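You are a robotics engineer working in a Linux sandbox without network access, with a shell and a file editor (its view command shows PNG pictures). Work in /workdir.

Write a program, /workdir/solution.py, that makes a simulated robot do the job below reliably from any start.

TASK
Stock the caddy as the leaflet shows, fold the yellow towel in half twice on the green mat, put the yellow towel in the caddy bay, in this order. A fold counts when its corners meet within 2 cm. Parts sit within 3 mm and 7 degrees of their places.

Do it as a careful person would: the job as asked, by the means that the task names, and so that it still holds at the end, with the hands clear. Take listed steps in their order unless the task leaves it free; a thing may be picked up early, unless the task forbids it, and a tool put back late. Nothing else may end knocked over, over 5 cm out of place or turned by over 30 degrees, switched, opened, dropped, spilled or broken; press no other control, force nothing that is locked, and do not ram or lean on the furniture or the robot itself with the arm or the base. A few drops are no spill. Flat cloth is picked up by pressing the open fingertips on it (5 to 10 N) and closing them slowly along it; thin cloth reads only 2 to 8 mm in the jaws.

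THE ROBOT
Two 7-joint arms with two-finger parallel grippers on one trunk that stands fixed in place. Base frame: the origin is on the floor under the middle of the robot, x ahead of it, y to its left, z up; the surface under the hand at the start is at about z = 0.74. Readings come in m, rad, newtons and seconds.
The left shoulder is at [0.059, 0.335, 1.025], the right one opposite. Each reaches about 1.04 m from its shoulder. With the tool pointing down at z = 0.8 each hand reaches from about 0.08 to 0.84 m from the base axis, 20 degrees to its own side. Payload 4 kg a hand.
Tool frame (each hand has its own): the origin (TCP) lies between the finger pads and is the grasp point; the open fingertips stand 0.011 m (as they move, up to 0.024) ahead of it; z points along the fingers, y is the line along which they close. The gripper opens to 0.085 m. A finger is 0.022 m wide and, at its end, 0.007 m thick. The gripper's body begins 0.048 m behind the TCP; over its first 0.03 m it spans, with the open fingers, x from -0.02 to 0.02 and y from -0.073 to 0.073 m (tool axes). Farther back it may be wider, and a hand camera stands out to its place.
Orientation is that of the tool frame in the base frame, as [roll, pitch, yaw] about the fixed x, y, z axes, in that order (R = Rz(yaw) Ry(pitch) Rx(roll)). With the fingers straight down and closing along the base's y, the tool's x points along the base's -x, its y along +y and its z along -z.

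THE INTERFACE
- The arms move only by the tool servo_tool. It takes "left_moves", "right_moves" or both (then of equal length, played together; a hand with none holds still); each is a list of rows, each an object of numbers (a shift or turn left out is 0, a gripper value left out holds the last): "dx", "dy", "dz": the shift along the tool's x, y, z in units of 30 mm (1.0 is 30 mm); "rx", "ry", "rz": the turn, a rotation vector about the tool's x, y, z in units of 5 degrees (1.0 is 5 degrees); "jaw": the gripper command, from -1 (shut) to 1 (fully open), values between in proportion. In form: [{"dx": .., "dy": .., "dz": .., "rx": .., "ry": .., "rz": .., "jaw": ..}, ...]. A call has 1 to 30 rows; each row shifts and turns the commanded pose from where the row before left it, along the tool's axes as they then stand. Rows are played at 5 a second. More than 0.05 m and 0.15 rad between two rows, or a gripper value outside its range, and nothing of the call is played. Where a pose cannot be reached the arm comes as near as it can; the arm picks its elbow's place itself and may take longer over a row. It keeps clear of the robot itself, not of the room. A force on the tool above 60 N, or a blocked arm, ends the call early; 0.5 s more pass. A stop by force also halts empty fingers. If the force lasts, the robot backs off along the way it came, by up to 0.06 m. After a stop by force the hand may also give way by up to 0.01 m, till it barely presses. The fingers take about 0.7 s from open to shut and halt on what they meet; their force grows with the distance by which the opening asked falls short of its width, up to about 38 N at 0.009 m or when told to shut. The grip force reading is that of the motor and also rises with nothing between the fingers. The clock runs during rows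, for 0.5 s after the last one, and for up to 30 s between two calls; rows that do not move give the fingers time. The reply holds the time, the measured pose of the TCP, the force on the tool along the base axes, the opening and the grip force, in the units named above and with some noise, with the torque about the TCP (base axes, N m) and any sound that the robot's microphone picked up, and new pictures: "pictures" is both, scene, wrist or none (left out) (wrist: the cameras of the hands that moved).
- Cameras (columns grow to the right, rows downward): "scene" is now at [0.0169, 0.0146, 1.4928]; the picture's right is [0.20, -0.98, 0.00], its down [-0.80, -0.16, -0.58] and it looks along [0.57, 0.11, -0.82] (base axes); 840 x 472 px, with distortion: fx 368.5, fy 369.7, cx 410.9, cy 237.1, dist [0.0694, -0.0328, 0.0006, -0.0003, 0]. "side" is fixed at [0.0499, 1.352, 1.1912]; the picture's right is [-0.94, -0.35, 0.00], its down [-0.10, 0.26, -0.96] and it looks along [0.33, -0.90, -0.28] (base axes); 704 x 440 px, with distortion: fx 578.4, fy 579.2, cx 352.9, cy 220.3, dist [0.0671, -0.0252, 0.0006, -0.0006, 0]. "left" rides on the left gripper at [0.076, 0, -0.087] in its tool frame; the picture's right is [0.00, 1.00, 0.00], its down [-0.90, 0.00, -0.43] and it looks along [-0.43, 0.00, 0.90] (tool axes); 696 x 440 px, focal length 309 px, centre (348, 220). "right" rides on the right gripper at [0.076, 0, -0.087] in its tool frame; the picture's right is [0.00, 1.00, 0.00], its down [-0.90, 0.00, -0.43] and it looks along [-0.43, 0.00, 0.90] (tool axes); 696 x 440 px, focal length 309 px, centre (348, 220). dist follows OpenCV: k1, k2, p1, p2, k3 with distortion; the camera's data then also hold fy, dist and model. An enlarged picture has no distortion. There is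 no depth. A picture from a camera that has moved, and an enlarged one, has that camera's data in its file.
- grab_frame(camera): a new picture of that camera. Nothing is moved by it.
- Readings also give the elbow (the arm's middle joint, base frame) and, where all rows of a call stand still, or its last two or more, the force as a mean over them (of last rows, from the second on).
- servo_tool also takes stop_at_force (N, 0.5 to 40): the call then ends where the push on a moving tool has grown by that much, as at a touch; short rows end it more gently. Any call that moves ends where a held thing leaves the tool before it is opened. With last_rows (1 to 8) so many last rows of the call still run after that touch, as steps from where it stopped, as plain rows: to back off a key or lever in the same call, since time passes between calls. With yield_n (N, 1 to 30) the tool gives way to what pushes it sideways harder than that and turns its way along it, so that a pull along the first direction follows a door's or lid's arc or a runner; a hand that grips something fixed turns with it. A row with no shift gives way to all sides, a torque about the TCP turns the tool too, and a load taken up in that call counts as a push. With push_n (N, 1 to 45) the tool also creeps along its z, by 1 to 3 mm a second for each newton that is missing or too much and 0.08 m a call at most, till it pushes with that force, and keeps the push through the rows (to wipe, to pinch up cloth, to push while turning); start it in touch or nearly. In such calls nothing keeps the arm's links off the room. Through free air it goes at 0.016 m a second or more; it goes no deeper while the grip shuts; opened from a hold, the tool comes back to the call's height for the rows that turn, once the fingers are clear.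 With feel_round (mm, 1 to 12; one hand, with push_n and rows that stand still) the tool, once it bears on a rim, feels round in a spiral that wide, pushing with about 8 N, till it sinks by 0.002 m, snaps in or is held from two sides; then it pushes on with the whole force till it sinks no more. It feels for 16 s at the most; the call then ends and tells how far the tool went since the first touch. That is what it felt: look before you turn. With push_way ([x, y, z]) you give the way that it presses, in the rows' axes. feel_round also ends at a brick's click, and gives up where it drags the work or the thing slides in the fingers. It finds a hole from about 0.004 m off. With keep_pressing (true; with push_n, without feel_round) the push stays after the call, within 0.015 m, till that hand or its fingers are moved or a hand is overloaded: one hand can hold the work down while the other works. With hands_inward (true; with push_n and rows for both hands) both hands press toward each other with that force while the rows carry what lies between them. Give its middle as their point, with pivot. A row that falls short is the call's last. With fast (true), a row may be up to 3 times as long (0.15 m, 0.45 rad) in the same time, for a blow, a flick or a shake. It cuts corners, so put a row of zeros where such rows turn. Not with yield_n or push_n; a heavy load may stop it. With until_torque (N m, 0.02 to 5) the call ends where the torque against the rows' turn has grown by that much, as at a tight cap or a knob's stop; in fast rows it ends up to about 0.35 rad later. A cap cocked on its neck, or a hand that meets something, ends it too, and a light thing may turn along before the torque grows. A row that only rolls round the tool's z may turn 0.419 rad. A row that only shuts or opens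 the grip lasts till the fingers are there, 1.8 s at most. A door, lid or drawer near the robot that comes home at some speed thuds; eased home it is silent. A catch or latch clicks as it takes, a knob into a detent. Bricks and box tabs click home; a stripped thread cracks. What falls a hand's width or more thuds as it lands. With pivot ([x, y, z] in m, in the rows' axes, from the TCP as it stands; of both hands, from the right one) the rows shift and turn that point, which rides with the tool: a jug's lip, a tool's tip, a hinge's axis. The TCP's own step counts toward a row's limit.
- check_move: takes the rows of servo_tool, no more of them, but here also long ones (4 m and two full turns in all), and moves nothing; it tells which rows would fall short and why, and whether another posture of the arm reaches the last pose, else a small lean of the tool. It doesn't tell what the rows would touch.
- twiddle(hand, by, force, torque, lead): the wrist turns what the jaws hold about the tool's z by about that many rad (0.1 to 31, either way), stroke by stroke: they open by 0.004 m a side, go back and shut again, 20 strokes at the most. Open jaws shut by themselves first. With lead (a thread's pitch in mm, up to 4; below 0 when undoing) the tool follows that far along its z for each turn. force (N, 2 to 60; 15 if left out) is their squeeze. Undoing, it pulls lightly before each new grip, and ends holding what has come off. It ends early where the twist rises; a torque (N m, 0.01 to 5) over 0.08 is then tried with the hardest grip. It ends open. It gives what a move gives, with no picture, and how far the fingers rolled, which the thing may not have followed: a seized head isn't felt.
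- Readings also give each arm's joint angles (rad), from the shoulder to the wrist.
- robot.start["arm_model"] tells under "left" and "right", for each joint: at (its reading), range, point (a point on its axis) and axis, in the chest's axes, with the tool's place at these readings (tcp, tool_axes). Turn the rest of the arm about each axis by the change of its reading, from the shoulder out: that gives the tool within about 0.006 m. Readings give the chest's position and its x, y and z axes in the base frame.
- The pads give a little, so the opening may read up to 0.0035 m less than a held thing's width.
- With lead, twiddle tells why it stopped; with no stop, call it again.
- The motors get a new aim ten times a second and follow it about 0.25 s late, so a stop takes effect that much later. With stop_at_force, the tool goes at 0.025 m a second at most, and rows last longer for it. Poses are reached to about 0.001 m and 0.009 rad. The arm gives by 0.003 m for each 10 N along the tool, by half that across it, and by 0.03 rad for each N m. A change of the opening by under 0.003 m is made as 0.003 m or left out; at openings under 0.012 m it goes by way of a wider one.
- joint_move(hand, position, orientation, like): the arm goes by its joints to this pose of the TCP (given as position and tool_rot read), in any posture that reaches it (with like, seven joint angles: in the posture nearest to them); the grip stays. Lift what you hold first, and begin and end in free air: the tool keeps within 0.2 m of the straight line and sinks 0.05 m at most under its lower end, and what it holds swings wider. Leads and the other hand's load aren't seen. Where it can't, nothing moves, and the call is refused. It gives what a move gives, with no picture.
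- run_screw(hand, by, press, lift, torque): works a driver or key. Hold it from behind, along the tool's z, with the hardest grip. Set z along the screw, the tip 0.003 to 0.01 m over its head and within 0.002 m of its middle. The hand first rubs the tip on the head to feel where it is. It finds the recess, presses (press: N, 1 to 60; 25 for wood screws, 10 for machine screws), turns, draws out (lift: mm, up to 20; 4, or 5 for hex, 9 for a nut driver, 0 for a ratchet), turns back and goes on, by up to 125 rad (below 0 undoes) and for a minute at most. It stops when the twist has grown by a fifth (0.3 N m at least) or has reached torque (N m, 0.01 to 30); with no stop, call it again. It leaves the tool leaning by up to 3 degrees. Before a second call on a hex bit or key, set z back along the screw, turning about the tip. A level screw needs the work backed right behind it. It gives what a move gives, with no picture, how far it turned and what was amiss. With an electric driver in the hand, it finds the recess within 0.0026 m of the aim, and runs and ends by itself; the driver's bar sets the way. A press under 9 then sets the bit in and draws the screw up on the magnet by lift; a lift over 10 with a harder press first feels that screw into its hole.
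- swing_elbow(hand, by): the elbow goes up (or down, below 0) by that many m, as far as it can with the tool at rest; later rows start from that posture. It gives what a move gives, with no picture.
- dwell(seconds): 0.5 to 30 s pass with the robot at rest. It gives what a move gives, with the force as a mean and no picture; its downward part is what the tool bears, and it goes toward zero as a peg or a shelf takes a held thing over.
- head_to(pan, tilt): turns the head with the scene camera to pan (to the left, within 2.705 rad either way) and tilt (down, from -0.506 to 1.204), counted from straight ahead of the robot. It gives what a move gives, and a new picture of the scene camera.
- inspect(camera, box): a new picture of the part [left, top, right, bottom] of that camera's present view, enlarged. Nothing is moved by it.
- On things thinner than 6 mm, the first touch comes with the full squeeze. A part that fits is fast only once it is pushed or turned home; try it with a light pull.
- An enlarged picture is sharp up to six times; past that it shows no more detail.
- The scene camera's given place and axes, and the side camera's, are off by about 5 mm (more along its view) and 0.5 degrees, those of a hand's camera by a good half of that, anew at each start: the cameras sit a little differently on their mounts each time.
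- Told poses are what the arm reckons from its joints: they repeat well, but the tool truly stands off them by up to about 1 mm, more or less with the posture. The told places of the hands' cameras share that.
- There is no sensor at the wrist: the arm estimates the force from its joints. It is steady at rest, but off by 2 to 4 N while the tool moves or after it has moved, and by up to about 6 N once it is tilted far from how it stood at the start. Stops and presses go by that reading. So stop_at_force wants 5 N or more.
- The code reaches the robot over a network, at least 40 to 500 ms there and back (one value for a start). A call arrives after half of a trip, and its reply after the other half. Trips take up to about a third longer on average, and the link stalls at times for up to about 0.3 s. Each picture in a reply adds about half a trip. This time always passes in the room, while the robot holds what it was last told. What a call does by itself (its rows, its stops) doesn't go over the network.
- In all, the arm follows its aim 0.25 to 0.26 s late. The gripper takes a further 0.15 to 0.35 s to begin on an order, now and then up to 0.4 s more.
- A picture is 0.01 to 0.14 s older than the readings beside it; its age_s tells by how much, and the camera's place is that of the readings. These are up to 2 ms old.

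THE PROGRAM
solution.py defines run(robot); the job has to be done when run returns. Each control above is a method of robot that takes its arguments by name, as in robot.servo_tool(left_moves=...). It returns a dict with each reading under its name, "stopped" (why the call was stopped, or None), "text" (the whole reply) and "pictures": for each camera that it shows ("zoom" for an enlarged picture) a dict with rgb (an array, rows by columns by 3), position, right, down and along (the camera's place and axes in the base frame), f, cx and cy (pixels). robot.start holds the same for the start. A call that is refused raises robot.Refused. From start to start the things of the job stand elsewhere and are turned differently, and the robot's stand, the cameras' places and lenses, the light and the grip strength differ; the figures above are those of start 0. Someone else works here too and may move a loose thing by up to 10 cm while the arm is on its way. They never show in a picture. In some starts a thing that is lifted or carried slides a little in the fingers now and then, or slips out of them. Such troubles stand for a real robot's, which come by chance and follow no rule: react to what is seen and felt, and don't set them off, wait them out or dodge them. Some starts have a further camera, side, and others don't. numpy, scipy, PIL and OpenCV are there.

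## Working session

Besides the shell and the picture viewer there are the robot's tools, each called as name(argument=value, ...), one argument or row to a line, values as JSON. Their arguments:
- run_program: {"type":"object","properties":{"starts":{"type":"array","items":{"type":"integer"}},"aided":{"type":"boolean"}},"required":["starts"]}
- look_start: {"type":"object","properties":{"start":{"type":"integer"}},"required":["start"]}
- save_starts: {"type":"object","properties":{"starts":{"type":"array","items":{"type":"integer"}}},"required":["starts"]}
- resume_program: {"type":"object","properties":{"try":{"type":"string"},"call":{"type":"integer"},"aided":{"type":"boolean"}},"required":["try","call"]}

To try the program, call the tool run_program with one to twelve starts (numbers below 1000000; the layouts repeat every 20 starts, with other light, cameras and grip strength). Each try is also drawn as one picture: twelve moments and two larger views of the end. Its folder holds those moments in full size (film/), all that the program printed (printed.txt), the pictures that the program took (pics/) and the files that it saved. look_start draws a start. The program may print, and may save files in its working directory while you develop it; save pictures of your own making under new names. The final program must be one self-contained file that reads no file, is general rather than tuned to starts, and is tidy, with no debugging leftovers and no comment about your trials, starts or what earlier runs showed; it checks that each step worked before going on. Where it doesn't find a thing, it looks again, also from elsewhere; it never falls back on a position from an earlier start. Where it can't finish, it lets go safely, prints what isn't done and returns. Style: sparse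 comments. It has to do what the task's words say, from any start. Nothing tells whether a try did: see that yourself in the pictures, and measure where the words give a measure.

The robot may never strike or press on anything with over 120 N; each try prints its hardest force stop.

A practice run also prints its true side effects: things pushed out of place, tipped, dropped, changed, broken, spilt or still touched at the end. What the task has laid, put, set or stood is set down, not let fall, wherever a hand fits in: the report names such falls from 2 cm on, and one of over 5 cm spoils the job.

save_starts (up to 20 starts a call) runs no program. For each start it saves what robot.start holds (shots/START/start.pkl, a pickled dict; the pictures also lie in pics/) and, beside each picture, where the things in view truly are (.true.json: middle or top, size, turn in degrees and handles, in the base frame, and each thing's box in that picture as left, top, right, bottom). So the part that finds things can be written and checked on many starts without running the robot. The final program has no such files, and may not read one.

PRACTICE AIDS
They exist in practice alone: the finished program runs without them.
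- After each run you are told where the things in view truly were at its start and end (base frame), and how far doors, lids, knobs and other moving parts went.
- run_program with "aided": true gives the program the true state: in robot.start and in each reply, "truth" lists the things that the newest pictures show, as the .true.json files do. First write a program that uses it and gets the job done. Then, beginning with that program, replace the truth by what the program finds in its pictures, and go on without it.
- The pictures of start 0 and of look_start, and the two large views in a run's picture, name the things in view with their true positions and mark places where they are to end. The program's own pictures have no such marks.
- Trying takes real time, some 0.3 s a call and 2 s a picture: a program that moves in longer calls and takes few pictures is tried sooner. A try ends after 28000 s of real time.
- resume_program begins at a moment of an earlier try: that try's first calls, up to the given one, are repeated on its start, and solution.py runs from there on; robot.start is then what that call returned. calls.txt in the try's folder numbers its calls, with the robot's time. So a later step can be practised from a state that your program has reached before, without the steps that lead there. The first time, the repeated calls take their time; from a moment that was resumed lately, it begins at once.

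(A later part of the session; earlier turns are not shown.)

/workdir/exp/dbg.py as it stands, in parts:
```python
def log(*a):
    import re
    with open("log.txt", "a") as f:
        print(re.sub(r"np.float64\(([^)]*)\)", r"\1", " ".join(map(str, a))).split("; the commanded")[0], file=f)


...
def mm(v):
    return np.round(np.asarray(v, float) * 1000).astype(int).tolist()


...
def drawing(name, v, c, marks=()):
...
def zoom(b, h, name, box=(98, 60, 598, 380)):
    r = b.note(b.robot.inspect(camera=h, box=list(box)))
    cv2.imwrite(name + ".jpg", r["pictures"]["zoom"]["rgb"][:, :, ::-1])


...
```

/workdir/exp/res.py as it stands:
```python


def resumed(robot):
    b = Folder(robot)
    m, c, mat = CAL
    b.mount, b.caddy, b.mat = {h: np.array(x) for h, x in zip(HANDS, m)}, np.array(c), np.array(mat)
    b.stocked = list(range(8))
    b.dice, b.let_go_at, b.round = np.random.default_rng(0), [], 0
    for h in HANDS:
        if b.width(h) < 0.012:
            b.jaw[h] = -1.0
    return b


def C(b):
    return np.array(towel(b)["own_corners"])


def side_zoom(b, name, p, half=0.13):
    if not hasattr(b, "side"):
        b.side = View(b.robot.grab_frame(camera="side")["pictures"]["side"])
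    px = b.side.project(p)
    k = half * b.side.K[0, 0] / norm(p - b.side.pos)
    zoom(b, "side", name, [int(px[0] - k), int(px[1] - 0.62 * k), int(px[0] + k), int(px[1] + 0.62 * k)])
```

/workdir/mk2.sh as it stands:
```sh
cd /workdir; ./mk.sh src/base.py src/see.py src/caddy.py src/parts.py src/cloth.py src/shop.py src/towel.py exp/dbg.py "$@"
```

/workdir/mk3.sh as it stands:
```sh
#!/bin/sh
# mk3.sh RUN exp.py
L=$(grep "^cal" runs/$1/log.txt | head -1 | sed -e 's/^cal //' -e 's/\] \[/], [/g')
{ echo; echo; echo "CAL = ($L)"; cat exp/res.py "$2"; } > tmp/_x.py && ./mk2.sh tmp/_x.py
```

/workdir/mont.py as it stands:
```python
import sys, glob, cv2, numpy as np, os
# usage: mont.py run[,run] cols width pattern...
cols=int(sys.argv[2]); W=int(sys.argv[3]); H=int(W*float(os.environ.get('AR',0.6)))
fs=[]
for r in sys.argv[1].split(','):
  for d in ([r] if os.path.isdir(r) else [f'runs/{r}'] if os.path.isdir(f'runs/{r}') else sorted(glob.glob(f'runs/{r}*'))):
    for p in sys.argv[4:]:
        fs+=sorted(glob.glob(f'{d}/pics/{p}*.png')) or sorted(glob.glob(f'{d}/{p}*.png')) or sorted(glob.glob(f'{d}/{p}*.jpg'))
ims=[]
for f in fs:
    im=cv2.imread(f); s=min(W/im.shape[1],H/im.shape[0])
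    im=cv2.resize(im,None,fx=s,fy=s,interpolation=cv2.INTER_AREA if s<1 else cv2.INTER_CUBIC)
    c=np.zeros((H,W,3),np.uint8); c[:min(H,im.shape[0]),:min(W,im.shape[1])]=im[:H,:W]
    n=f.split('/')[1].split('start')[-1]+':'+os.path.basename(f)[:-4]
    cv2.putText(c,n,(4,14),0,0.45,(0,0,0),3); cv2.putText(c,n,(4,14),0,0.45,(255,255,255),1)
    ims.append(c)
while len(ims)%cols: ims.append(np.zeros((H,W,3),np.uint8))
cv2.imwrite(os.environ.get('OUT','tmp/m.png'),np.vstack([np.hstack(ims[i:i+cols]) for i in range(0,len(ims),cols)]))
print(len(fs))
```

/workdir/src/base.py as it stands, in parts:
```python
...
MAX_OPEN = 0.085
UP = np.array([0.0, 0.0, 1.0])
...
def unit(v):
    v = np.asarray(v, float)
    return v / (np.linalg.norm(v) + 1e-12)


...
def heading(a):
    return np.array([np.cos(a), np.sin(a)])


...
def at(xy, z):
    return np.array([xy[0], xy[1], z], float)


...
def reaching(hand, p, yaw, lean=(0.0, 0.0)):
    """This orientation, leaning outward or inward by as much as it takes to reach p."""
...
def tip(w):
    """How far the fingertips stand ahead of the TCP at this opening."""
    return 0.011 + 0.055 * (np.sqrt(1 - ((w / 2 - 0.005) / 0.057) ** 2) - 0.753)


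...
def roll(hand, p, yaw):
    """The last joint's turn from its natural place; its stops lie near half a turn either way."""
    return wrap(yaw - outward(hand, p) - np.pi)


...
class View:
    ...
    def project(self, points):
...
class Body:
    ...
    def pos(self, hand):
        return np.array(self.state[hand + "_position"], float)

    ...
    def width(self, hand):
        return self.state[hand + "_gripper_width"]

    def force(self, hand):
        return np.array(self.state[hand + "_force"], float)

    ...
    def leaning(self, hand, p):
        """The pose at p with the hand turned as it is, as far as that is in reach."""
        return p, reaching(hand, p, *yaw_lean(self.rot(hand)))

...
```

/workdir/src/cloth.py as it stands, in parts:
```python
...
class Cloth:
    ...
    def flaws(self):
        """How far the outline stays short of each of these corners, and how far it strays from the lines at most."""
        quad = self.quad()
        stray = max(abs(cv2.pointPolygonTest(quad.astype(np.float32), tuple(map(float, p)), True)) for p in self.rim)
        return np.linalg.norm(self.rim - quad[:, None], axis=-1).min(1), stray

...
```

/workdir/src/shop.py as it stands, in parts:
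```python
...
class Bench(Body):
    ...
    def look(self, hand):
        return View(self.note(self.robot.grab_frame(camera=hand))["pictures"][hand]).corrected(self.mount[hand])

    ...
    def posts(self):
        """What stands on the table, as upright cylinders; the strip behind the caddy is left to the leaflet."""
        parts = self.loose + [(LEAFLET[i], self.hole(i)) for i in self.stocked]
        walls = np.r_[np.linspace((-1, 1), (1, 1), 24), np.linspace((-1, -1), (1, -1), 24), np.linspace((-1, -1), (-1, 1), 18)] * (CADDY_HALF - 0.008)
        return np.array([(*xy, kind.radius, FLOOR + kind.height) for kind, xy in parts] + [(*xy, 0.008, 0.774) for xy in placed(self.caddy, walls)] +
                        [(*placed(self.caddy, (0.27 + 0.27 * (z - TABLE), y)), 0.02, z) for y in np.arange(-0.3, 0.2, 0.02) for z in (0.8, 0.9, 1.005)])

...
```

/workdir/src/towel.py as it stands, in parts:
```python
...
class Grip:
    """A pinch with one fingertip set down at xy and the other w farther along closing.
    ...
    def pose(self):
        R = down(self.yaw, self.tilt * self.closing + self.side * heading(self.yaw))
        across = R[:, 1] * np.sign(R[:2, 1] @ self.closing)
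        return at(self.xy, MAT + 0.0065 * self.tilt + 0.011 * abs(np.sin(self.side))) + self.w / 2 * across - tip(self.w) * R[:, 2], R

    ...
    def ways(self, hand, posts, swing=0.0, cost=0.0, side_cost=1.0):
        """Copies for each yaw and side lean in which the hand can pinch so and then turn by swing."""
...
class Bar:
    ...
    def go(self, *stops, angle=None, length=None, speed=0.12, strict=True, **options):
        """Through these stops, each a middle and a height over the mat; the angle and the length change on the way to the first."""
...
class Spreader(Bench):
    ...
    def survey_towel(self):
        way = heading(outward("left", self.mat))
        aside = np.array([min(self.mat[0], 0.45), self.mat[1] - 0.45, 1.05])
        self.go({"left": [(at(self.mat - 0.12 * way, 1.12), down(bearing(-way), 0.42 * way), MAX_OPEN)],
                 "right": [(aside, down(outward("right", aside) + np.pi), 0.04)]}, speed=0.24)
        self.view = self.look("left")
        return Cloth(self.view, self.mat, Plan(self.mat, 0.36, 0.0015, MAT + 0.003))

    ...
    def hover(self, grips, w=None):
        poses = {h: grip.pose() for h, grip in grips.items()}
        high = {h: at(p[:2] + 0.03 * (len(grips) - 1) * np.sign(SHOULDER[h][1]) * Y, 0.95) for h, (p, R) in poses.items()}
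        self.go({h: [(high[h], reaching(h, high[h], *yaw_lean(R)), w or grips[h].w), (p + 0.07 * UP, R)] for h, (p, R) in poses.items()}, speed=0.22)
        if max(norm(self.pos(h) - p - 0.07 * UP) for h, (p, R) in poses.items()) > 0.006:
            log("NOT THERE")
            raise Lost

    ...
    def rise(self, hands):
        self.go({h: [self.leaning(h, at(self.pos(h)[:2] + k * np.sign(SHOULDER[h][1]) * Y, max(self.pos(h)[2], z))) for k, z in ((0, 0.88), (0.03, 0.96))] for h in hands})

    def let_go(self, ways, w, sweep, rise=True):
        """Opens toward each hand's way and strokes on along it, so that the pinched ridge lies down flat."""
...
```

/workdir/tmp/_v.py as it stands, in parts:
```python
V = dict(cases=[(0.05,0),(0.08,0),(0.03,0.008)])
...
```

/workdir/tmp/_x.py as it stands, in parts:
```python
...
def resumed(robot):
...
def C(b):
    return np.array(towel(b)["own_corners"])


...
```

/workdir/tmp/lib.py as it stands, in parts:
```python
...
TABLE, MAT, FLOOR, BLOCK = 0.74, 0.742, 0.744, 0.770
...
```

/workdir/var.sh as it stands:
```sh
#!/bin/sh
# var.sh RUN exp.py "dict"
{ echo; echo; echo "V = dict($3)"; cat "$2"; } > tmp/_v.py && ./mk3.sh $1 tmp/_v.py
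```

View /workdir/tmp/m.png

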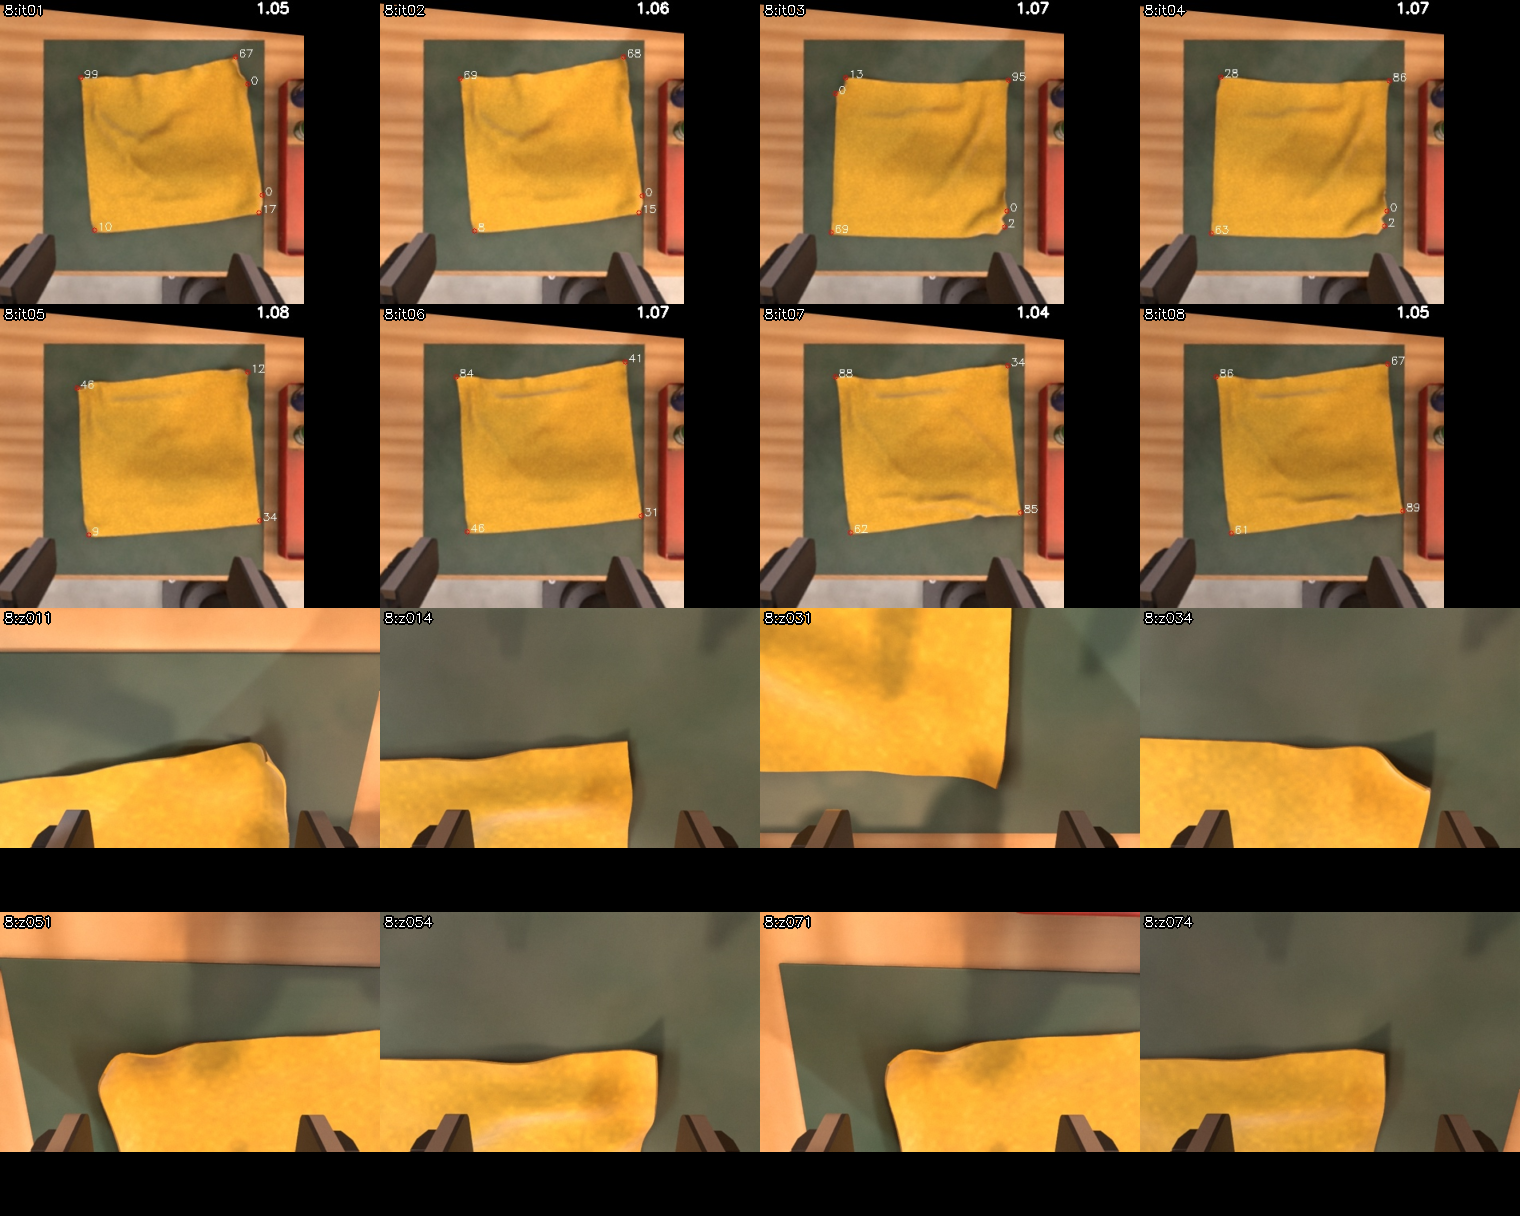

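```bash
cd /workdir && python3 - <<'E'
import re,glob,ast
for f in sorted(glob.glob('runs/0[2-4]*/log.txt')):
    L=open(f).read().split('\n'); prev=None; info=[]; out=[]
    for l in L:
        if l.startswith('==='):
            m=re.search(r'area ([0-9.]+).*(\[\[.*\]\])$',l)
            if not m: continue
            a=float(m.group(1)); c=ast.literal_eval(m.group(2))
            if a>0.85 and prev is not None and any('pinched' in i for i in info):
                far=sorted(range(4),key=lambda i:-c[i][0])[:2]; far.sort(key=lambda i:-c[i][1])
                out.append((prev, a, [(i,c[i][2]-743) for i in far], [(i,c[i][2]-743) for i in range(4) if i not in far], [i.strip()[8:] for i in info if 'pinched' in i], re.search(r'short (\[[^]]*\])',l).group(1) if 'short' in l else ''))
            prev=a; info=[]
        else: info.append(l)
    if out:
        print(f)
        for o in out: print('   ',*o)
E
```

```text
runs/021_start0/log.txt
    0.48 0.95 [(2, 8), (3, 9)] [(0, 0), (1, 0)] ['[0.0035, 0.0023] [(2, [-4, 6, 11]), (3, [-4, -6, -9])]'] 
    0.95 0.94 [(3, 12), (0, 0)] [(1, 1), (2, 8)] ['[0.002, 0.0023] [(3, [-14, -1, 10]), (0, [-15, 0, -8])]'] 
    0.94 0.95 [(2, 3), (1, 14)] [(0, 12), (3, 0)] ['[0.0032, 0.0029] [(2, [0, -16, 14]), (1, [-1, 7, 1])]'] 
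runs/021_start10/log.txt
    0.82 1.0 [(2, 3), (3, 0)] [(0, 0), (1, 7)] ['[0.0023, 0.0016] [(2, [-1, 6, 11]), (3, [-1, -5, 12])]'] 
    1.0 0.98 [(2, 3), (3, 0)] [(0, 0), (1, 11)] ['[0.0016, 0.0007] [(1, [0, 9, 9]), (0, [-3, -8, -4])]'] 
runs/021_start11/log.txt
    0.56 1.02 [(2, 3), (3, 12)] [(0, 8), (1, 0)] ['[0.0023, 0.0023] [(2, [-10, 8, -6]), (3, [-4, 1, 17])]'] 
    0.78 1.03 [(1, 17), (0, 0)] [(2, 0), (3, 0)] ['[0.0023, 0.0017] [(1, [4, 9, 0]), (0, [-2, -8, 1])]'] 
runs/021_start2/log.txt
    0.56 0.96 [(2, 40), (1, 1)] [(0, 1), (3, 0)] ['[0.0032, 0.0029] [(2, [-17, -11, 9]), (1, [0, -1, -2])]'] 
    0.96 0.93 [(2, 40), (1, 0)] [(0, 0), (3, 0)] ['[0.0, 0.0024] [(3, [-4, 14, -3]), (0, [0, -5, 1])]'] 
    0.93 0.93 [(2, 39), (1, 0)] [(0, 0), (3, 0)] ['[0.0016, 0.0] [(1, [11, -1, -4]), (0, [-4, -6, -11])]'] 
runs/021_start4/log.txt
    0.83 0.95 [(2, 16), (1, 6)] [(0, 0), (3, 3)] ['[0.002, 0.002] [(2, [2, 10, 0]), (1, [0, 0, 0])]'] 
    0.95 1.0 [(3, 3), (0, 14)] [(1, 0), (2, 0)] ['[0.0017, 0.0024] [(3, [1, 3, 10]), (0, [0, 2, -2])]'] 
    1.0 1.0 [(3, 0), (0, 19)] [(1, 3), (2, 0)] ['[0.0027, 0.0] [(3, [9, 1, -2]), (2, [-15, 7, -17])]'] 
    1.0 1.01 [(3, 0), (0, 14)] [(1, 2), (2, 0)] ['[0.0, 0.0017] [(3, [3, 24, -31]), (0, [1, -1, 18])]'] 
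    1.01 0.93 [(2, 13), (1, 2)] [(0, 0), (3, 1)] ['[0.0017, 0.0027] [(2, [-2, 10, -2]), (1, [-5, 20, 11])]'] 
runs/021_start5/log.txt
    0.76 1.02 [(2, 5), (3, 14)] [(0, 0), (1, 0)] ['[0.0029, 0.0023] [(2, [-2, 2, 11]), (3, [-5, 6, 0])]'] 
    0.73 0.96 [(1, 15), (2, 9)] [(0, 14), (3, 13)] ['[0.0012, 0.0029] [(1, [-5, 2, 10]), (2, [13, -9, 9])]'] 
    0.96 1.05 [(0, 0), (3, 0)] [(1, 0), (2, 6)] ['[0.0017, 0.0017] [(0, [-2, 5, 14]), (3, [-1, -6, 13])]'] 
runs/021_start7/log.txt
    0.41 0.96 [(3, 0), (0, 0)] [(1, 0), (2, -2)] ['[0.0037, 0.0021] [(3, [-26, -35, -15]), (0, [-8, -7, 1])]'] 
    0.96 0.97 [(3, 0), (0, 1)] [(1, 0), (2, -2)] ['[0.0, 0.0021] [(1, [-10, -17, -28]), (0, [9, 0, -6])]'] 
    0.97 0.95 [(3, 0), (0, 1)] [(1, 0), (2, -1)] ['[0.0028, 0.0] [(2, [1, 7, -1]), (1, [-16, -9, -25])]'] 
runs/021_start8/log.txt
    0.44 1.03 [(0, 13), (3, 8)] [(1, 15), (2, 0)] ['[0.0024, 0.0093] [(0, [-9, 9, 3]), (3, [0, 4, 14])]'] 
    0.64 1.02 [(1, 6), (2, 4)] [(0, 0), (3, 19)] ['[0.0015, 0.0027] [(1, [-12, 17, 10]), (2, [6, -8, 8])]'] 
    1.02 1.02 [(1, 10), (2, 0)] [(0, 0), (3, 19)] ['[0.0021, 0.0009] [(1, [1, 7, 12]), (2, [11, -11, -29])]'] 
    1.02 1.05 [(0, 16), (3, 1)] [(1, 0), (2, 0)] ['[0.0027, 0.0021] [(0, [-1, 9, -2]), (3, [-1, -2, 12])]'] 
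runs/030_start10/log.txt
    0.63 0.99 [(2, 4), (3, 4)] [(0, 0), (1, 4)] ['[0.0032, 0.0016]'] [6, 8, 5, 0]
    0.73 0.96 [(0, 0), (3, 0)] [(1, 3), (2, 9)] ['[0.0036, 0.0029]'] [8, 10, 2, 9]
runs/040_start1/log.txt
    0.33 0.87 [(0, 14), (1, 11)] [(2, 7), (3, 0)] ['[0.0024, 0.0024]'] [5, 17, 4, 2]
    0.87 1.02 [(3, 13), (2, 2)] [(0, 0), (1, 0)] ['[0.0028, 0.0028]'] [4, 5, 0, 5]
runs/040_start10/log.txt
    0.64 1.0 [(2, 7), (1, 15)] [(0, 0), (3, 15)] ['[0.0088, 0.0032]'] [1, 7, 6, 9]
runs/040_start11/log.txt
    0.52 1.03 [(0, 12), (3, 14)] [(1, 16), (2, 0)] ['[0.0023, 0.0032]'] [10, 8, 7, 2]
runs/040_start2/log.txt
    0.54 0.91 [(0, 3), (1, 0)] [(2, 0), (3, 25)] ['[0.004, 0.0016]'] [33, 5, 1, 1]
    0.91 1.03 [(3, 0), (2, 11)] [(0, 0), (1, 0)] ['[0.0016, 0.0029]'] [4, 7, 2, 0]
runs/040_start3/log.txt
    0.69 0.89 [(1, 7), (2, 1)] [(0, 0), (3, 0)] ['[0.0029, 0.0029]'] [11, 26, 2, 11]
runs/040_start4/log.txt
    0.82 0.86 [(1, 0), (0, 0)] [(2, 0), (3, 14)] ['[0.0024, 0.0024]'] [2, 6, 11, 1]
    0.86 0.86 [(1, 0), (0, 0)] [(2, 0), (3, 13)] ['[0.0, 0.002]'] [2, 5, 8, 1]
runs/040_start5/log.txt
    0.48 1.0 [(1, 0), (0, 2)] [(2, 0), (3, 0)] ['[0.0029, 0.0081]'] [1, 8, 7, 3]
runs/040_start6/log.txt
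    0.76 1.01 [(1, 21), (0, 22)] [(2, 21), (3, 3)] ['[0.0028, 0.002]'] [11, 6, 7, 12]
    1.01 1.03 [(2, 3), (3, 14)] [(0, 0), (1, 0)] ['[0.0032, 0.0024]'] [3, 13, 7, 5]
    1.02 0.98 [(3, 0), (0, 6)] [(1, 9), (2, 2)] ['[0.0032, 0.0036]'] [3, 7, 16, 4]
    1.01 1.01 [(2, 15), (1, 22)] [(0, 6), (3, 1)] ['[0.0024, 0.0016]'] [12, 5, 28, 1]
runs/040_start8/log.txt
    0.32 0.88 [(1, 12), (0, 0)] [(2, 2), (3, 0)] ['[0.0048, 0.0027]'] [23, 3, 12, 1]
    0.88 1.01 [(2, 3), (3, 14)] [(0, 5), (1, 0)] ['[0.0021, 0.0024]'] [1, 10, 5, 16]
    1.02 1.01 [(2, 3), (3, 10)] [(0, 10), (1, 0)] ['[0.0, 0.0021]'] [1, 10, 1, 16]
    1.01 1.0 [(2, 14), (1, 13)] [(0, 0), (3, 0)] ['[0.0027, 0.0024]'] [2, 10, 14, 11]
    1.01 1.01 [(3, 13), (0, 12)] [(1, 0), (2, 0)] ['[0.0024, 0.0021]'] [4, 19, 1, 1]
runs/040_start9/log.txt
    0.47 0.87 [(0, 0), (1, 6)] [(2, 13), (3, 0)] ['[0.0023, 0.0031]'] [6, 7, 4, 15]
    0.84 0.98 [(0, 14), (3, 12)] [(1, 2), (2, 0)] ['[0.0023, 0.0031]'] [3, 10, 14, 9]
    1.0 1.02 [(1, 3), (2, 10)] [(0, 0), (3, 0)] ['[0.0016, 0.0023]'] [4, 5, 16, 1]
    1.02 0.95 [(1, -2), (2, 9)] [(0, -2), (3, 0)] ['[0.0096, 0.0016]'] [8, 14, 9, 6]
```

```bash
cd /workdir && cat > exp/i4.py <<'E'


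def peek(b, name, p, yaw, half=32):
    q = at(p[:2] - 0.09 * heading(yaw), MAT + 0.05)
    R = reaching("left", q, yaw)
    if abs(roll("left", q, yaw)) > 2.9:
        return
    b.go({"left": [b.leaning("left", at(b.pos("left"), 0.86)), (at(q, 0.86), R, MAX_OPEN), (q, R)]})
    px = b.look("left").project(at(p, MAT + 0.005))
    px[1] = max(px[1], half + 1)
    zoom(b, "left", name, [int(px[0] - 1.6 * half), int(px[1] - half), int(px[0] + 1.6 * half), int(px[1] + half)])


def run(robot):
    b = resumed(robot)
    b.survey_towel()
    c = C(b)
    for i in (1, 2):
        for k, yaw in enumerate((0.0, 1.57, -1.57, 2.6 if i == 1 else -2.6)):
            peek(b, "p%d%d" % (i, k), c[i] + [-0.005, 0, 0], yaw, 40)
E
./mk3.sh 040_start8 exp/i4.py
```

```text
(no output)
```

resume_program(
  try="040_start8",
  call=225,
  aided=true,
)

```text
start 8: the program crashed; ended at 462 s after 15 calls; force stops 0; side effects: none; picture: runs/053_start8/film.png
truly, at the start (base frame, m): mix oil bottle middle [0.571, -0.223, 0.789], turned -146.0 degrees; mix oil bottle middle [0.35, -0.217, 0.789], turned -45.0 degrees; fuel stabilizer bottle middle [0.486, -0.24, 0.796], turned 133.0 degrees; grease jar middle [0.667, -0.335, 0.769], turned 144.0 degrees; plug socket middle [0.485, -0.39, 0.771], turned 5.0 degrees; long spark plug middle [0.41, -0.232, 0.787], turned 0.0 degrees; long spark plug middle [0.41, -0.28, 0.787], turned 0.0 degrees; tire gauge middle [0.41, -0.328, 0.808], turned 0.0 degrees; yellow towel middle [0.613, 0.236, 0.763], its own corners [[0.589, 0.254, 0.743], [0.564, 0.139, 0.768], [0.552, 0.18, 0.773], [0.699, 0.285, 0.743]], 24% lying open; green mat top [0.55, 0.285, 0.742], turned -90.0 degrees; caddy bay top [0.469,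 -0.06, 0.744], turned -90.0 degrees; tractor caddy middle [0.525, -0.06, 0.757], turned -90.0 degrees
truly, at the end (base frame, m): mix oil bottle middle [0.652, 0.021, 0.793], turned -125.0 degrees; mix oil bottle middle [0.651, -0.038, 0.793], turned -5.0 degrees; fuel stabilizer bottle middle [0.652, -0.097, 0.8], turned -177.0 degrees; grease jar middle [0.59, 0.019, 0.773], turned 154.0 degrees; plug socket middle [0.591, -0.039, 0.775], turned -26.0 degrees; long spark plug middle [0.591, -0.141, 0.787], turned 30.0 degrees; long spark plug middle [0.592, -0.092, 0.787], turned -30.0 degrees; tire gauge middle [0.652, -0.15, 0.807], turned 30.0 degrees; yellow towel middle [0.565, 0.255, 0.745], its own corners [[0.444, 0.088, 0.743], [0.722, 0.144, 0.756], [0.689, 0.421, 0.757], [0.405, 0.395, 0.743]], 95% lying open; green mat top [0.55, 0.285, 0.742], turned -90.0 degrees; caddy bay top [0.469, -0.06, 0.744], turned -90.0 degrees; leaflet middle [0.894, -0.124, 0.873], turned -91.0 degrees; tractor caddy middle [0.525, -0.06, 0.757], turned -90.0 degrees
Traceback (most recent call last):
  File "solution.py", line 1563, in run
    peek(b, "p%d%d" % (i, k), c[i] + [-0.005, 0, 0], yaw, 40)
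    ~~~~^^^^^^^^^^^^^^^^^^^^^^^^^^^^^^^^^^^^^^^^^^^^^^^^^^^^^
  File "solution.py", line 1554, in peek
    zoom(b, "left", name, [int(px[0] - 1.6 * half), int(px[1] - half), int(px[0] + 1.6 * half), int(px[1] + half)])
    ~~~~^^^^^^^^^^^^^^^^^^^^^^^^^^^^^^^^^^^^^^^^^^^^^^^^^^^^^^^^^^^^^^^^^^^^^^^^^^^^^^^^^^^^^^^^^^^^^^^^^^^^^^^^^^^
  File "solution.py", line 1504, in zoom
    r = b.note(b.robot.inspect(camera=h, box=list(box)))
               ~~~~~~~~~~~~~~~^^^^^^^^^^^^^^^^^^^^^^^^^
Refused: 449 is not a number from 0 to 440
```

```bash
cd /workdir && ls runs | tail -2; cat runs/053_start8/log.txt; AR=0.63 python3 mont.py 053_start8 3 520 p1 p2
```

```text
052_start8
053_start8
3
cat: runs/053_start8/log.txt: No such file or directory
```

View /workdir/tmp/m.png

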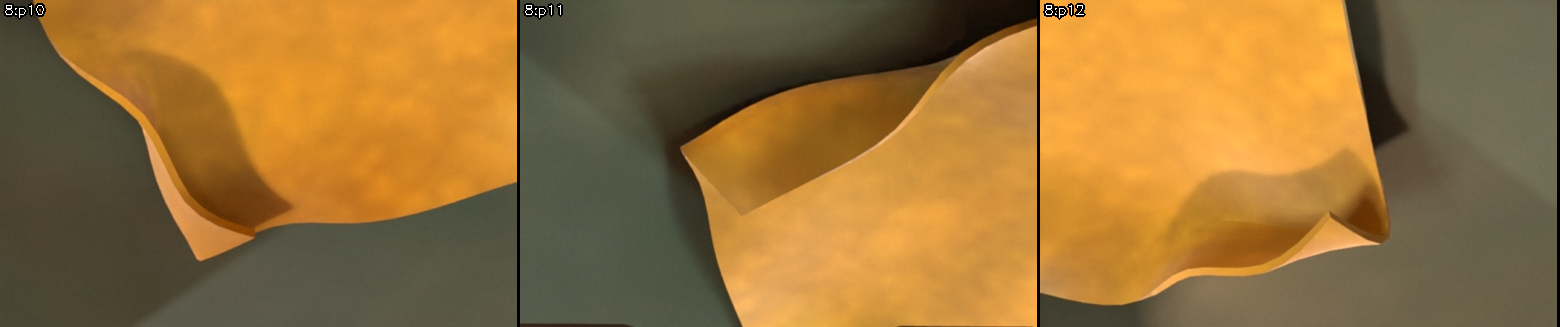

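```bash
cd /workdir && cat > exp/i5.py <<'E'


def uncurl(b, corner, way, out):
    grip = min(Grip(corner + 0.02 * way, -way, 0.04).ways("left", b.posts()), key=lambda g: g.cost)
    b.hover({"left": grip})
    p, R = grip.pose()
    z = V["z"]
    b.go({"left": [(p + 0.03 * UP, R), (p + z * UP,)] + [(p + (z + tip(w) - tip(0.04)) * UP, None, w) for w in (0.03, 0.02, 0.01, 0.0, 0.0, 0.0, 0.0)]}, speed=0.1)
    log("   width", b.width("left"), b.force("left"))
    p = b.pos("left")
    trip, high, low = V["trip"], V["high"], V["low"]
    arc = [p + at(-k * trip * out, h) for k, h in ((0.2, 0.6 * high), (0.5, high), (0.85, 0.7 * high), (1, low))]
    b.go({"left": [(q,) for q in arc]}, speed=0.08)
    zoom(b, "left", "t%d%d" % (b.round, b.k), (198, 150, 498, 340))
    log("   far", b.width("left"))
    b.go({"left": [(q,) for q in arc[-2::-1] + [p + at(0.004 * way, V["end"])]]}, speed=0.08)
    b.let_go({"left": way}, 0.016, 0.012, False)
    zoom(b, "left", "u%d%d" % (b.round, b.k), (198, 100, 498, 290))


def run(robot):
    b = resumed(robot)
    log(V)
    cloth = b.survey_towel()
    c = C(b)
    log(mm(c))
    for b.k, (i, way, side) in enumerate(((2, X, Y), (1, -Y, X))):
        hinge = c[i, :2] + (0.008 * way if i == 1 else 0)
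        uncurl(b, hinge - 0.009 * side, way, unit(way + V["diag"] * side))
    b.rise(["left"])
    cloth = b.survey_towel()
    drawing("it00", b.view, cloth)
    log(mm(C(b)), mm(cloth.flaws()[0]))
E
./var.sh 040_start8 exp/i5.py "z=0.004,trip=0.11,high=0.055,low=0.015,end=0.002,diag=0.5"
```

```text
(no output)
```

resume_program(
  try="040_start8",
  call=225,
  aided=true,
)

```text
start 8: the program ran to its end; ended at 489 s after 21 calls; force stops 0; side effects: none; picture: runs/054_start8/film.png
truly, at the start (base frame, m): mix oil bottle middle [0.571, -0.223, 0.789], turned -146.0 degrees; mix oil bottle middle [0.35, -0.217, 0.789], turned -45.0 degrees; fuel stabilizer bottle middle [0.486, -0.24, 0.796], turned 133.0 degrees; grease jar middle [0.667, -0.335, 0.769], turned 144.0 degrees; plug socket middle [0.485, -0.39, 0.771], turned 5.0 degrees; long spark plug middle [0.41, -0.232, 0.787], turned 0.0 degrees; long spark plug middle [0.41, -0.28, 0.787], turned 0.0 degrees; tire gauge middle [0.41, -0.328, 0.808], turned 0.0 degrees; yellow towel middle [0.613, 0.236, 0.763], its own corners [[0.589, 0.254, 0.743], [0.564, 0.139, 0.768], [0.552, 0.18, 0.773], [0.699, 0.285, 0.743]], 24% lying open; green mat top [0.55, 0.285, 0.742], turned -90.0 degrees; caddy bay top [0.469, -0.06, 0.744], turned -90.0 degrees; tractor caddy middle [0.525, -0.06, 0.757], turned -90.0 degrees
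truly, at the end (base frame, m): mix oil bottle middle [0.652, 0.021, 0.793], turned -125.0 degrees; mix oil bottle middle [0.651, -0.038, 0.793], turned -5.0 degrees; fuel stabilizer bottle middle [0.652, -0.097, 0.8], turned -177.0 degrees; grease jar middle [0.59, 0.019, 0.773], turned 154.0 degrees; plug socket middle [0.591, -0.039, 0.775], turned -26.0 degrees; long spark plug middle [0.591, -0.141, 0.787], turned 30.0 degrees; long spark plug middle [0.592, -0.092, 0.787], turned -30.0 degrees; tire gauge middle [0.652, -0.15, 0.807], turned 30.0 degrees; yellow towel middle [0.57, 0.254, 0.744], its own corners [[0.445, 0.076, 0.743], [0.723, 0.128, 0.75], [0.706, 0.421, 0.75], [0.414, 0.397, 0.743]], 96% lying open; green mat top [0.55, 0.285, 0.742], turned -90.0 degrees; caddy bay top [0.469, -0.06, 0.744], turned -90.0 degrees; tractor caddy middle [0.525, -0.06, 0.757], turned -90.0 degrees
```

```bash
cd /workdir && cat runs/054_start8/log.txt; AR=0.7 python3 mont.py 054_start8 3 500 t0 u0 it
```

```text
{'z': 0.004, 'trip': 0.11, 'high': 0.055, 'low': 0.015, 'end': 0.002, 'diag': 0.5}
[[444, 88, 743], [722, 144, 756], [689, 421, 757], [405, 395, 743]]
   width 0.0015 [ 0.7 -0.8  1.4]
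   far 0.0015
   width 0.0024 [ 2.  -0.6  1.4]
   far 0.0024
[[445, 76, 743], [723, 128, 750], [706, 421, 750], [414, 397, 743]] [1, 10, 11, 10]
5
```

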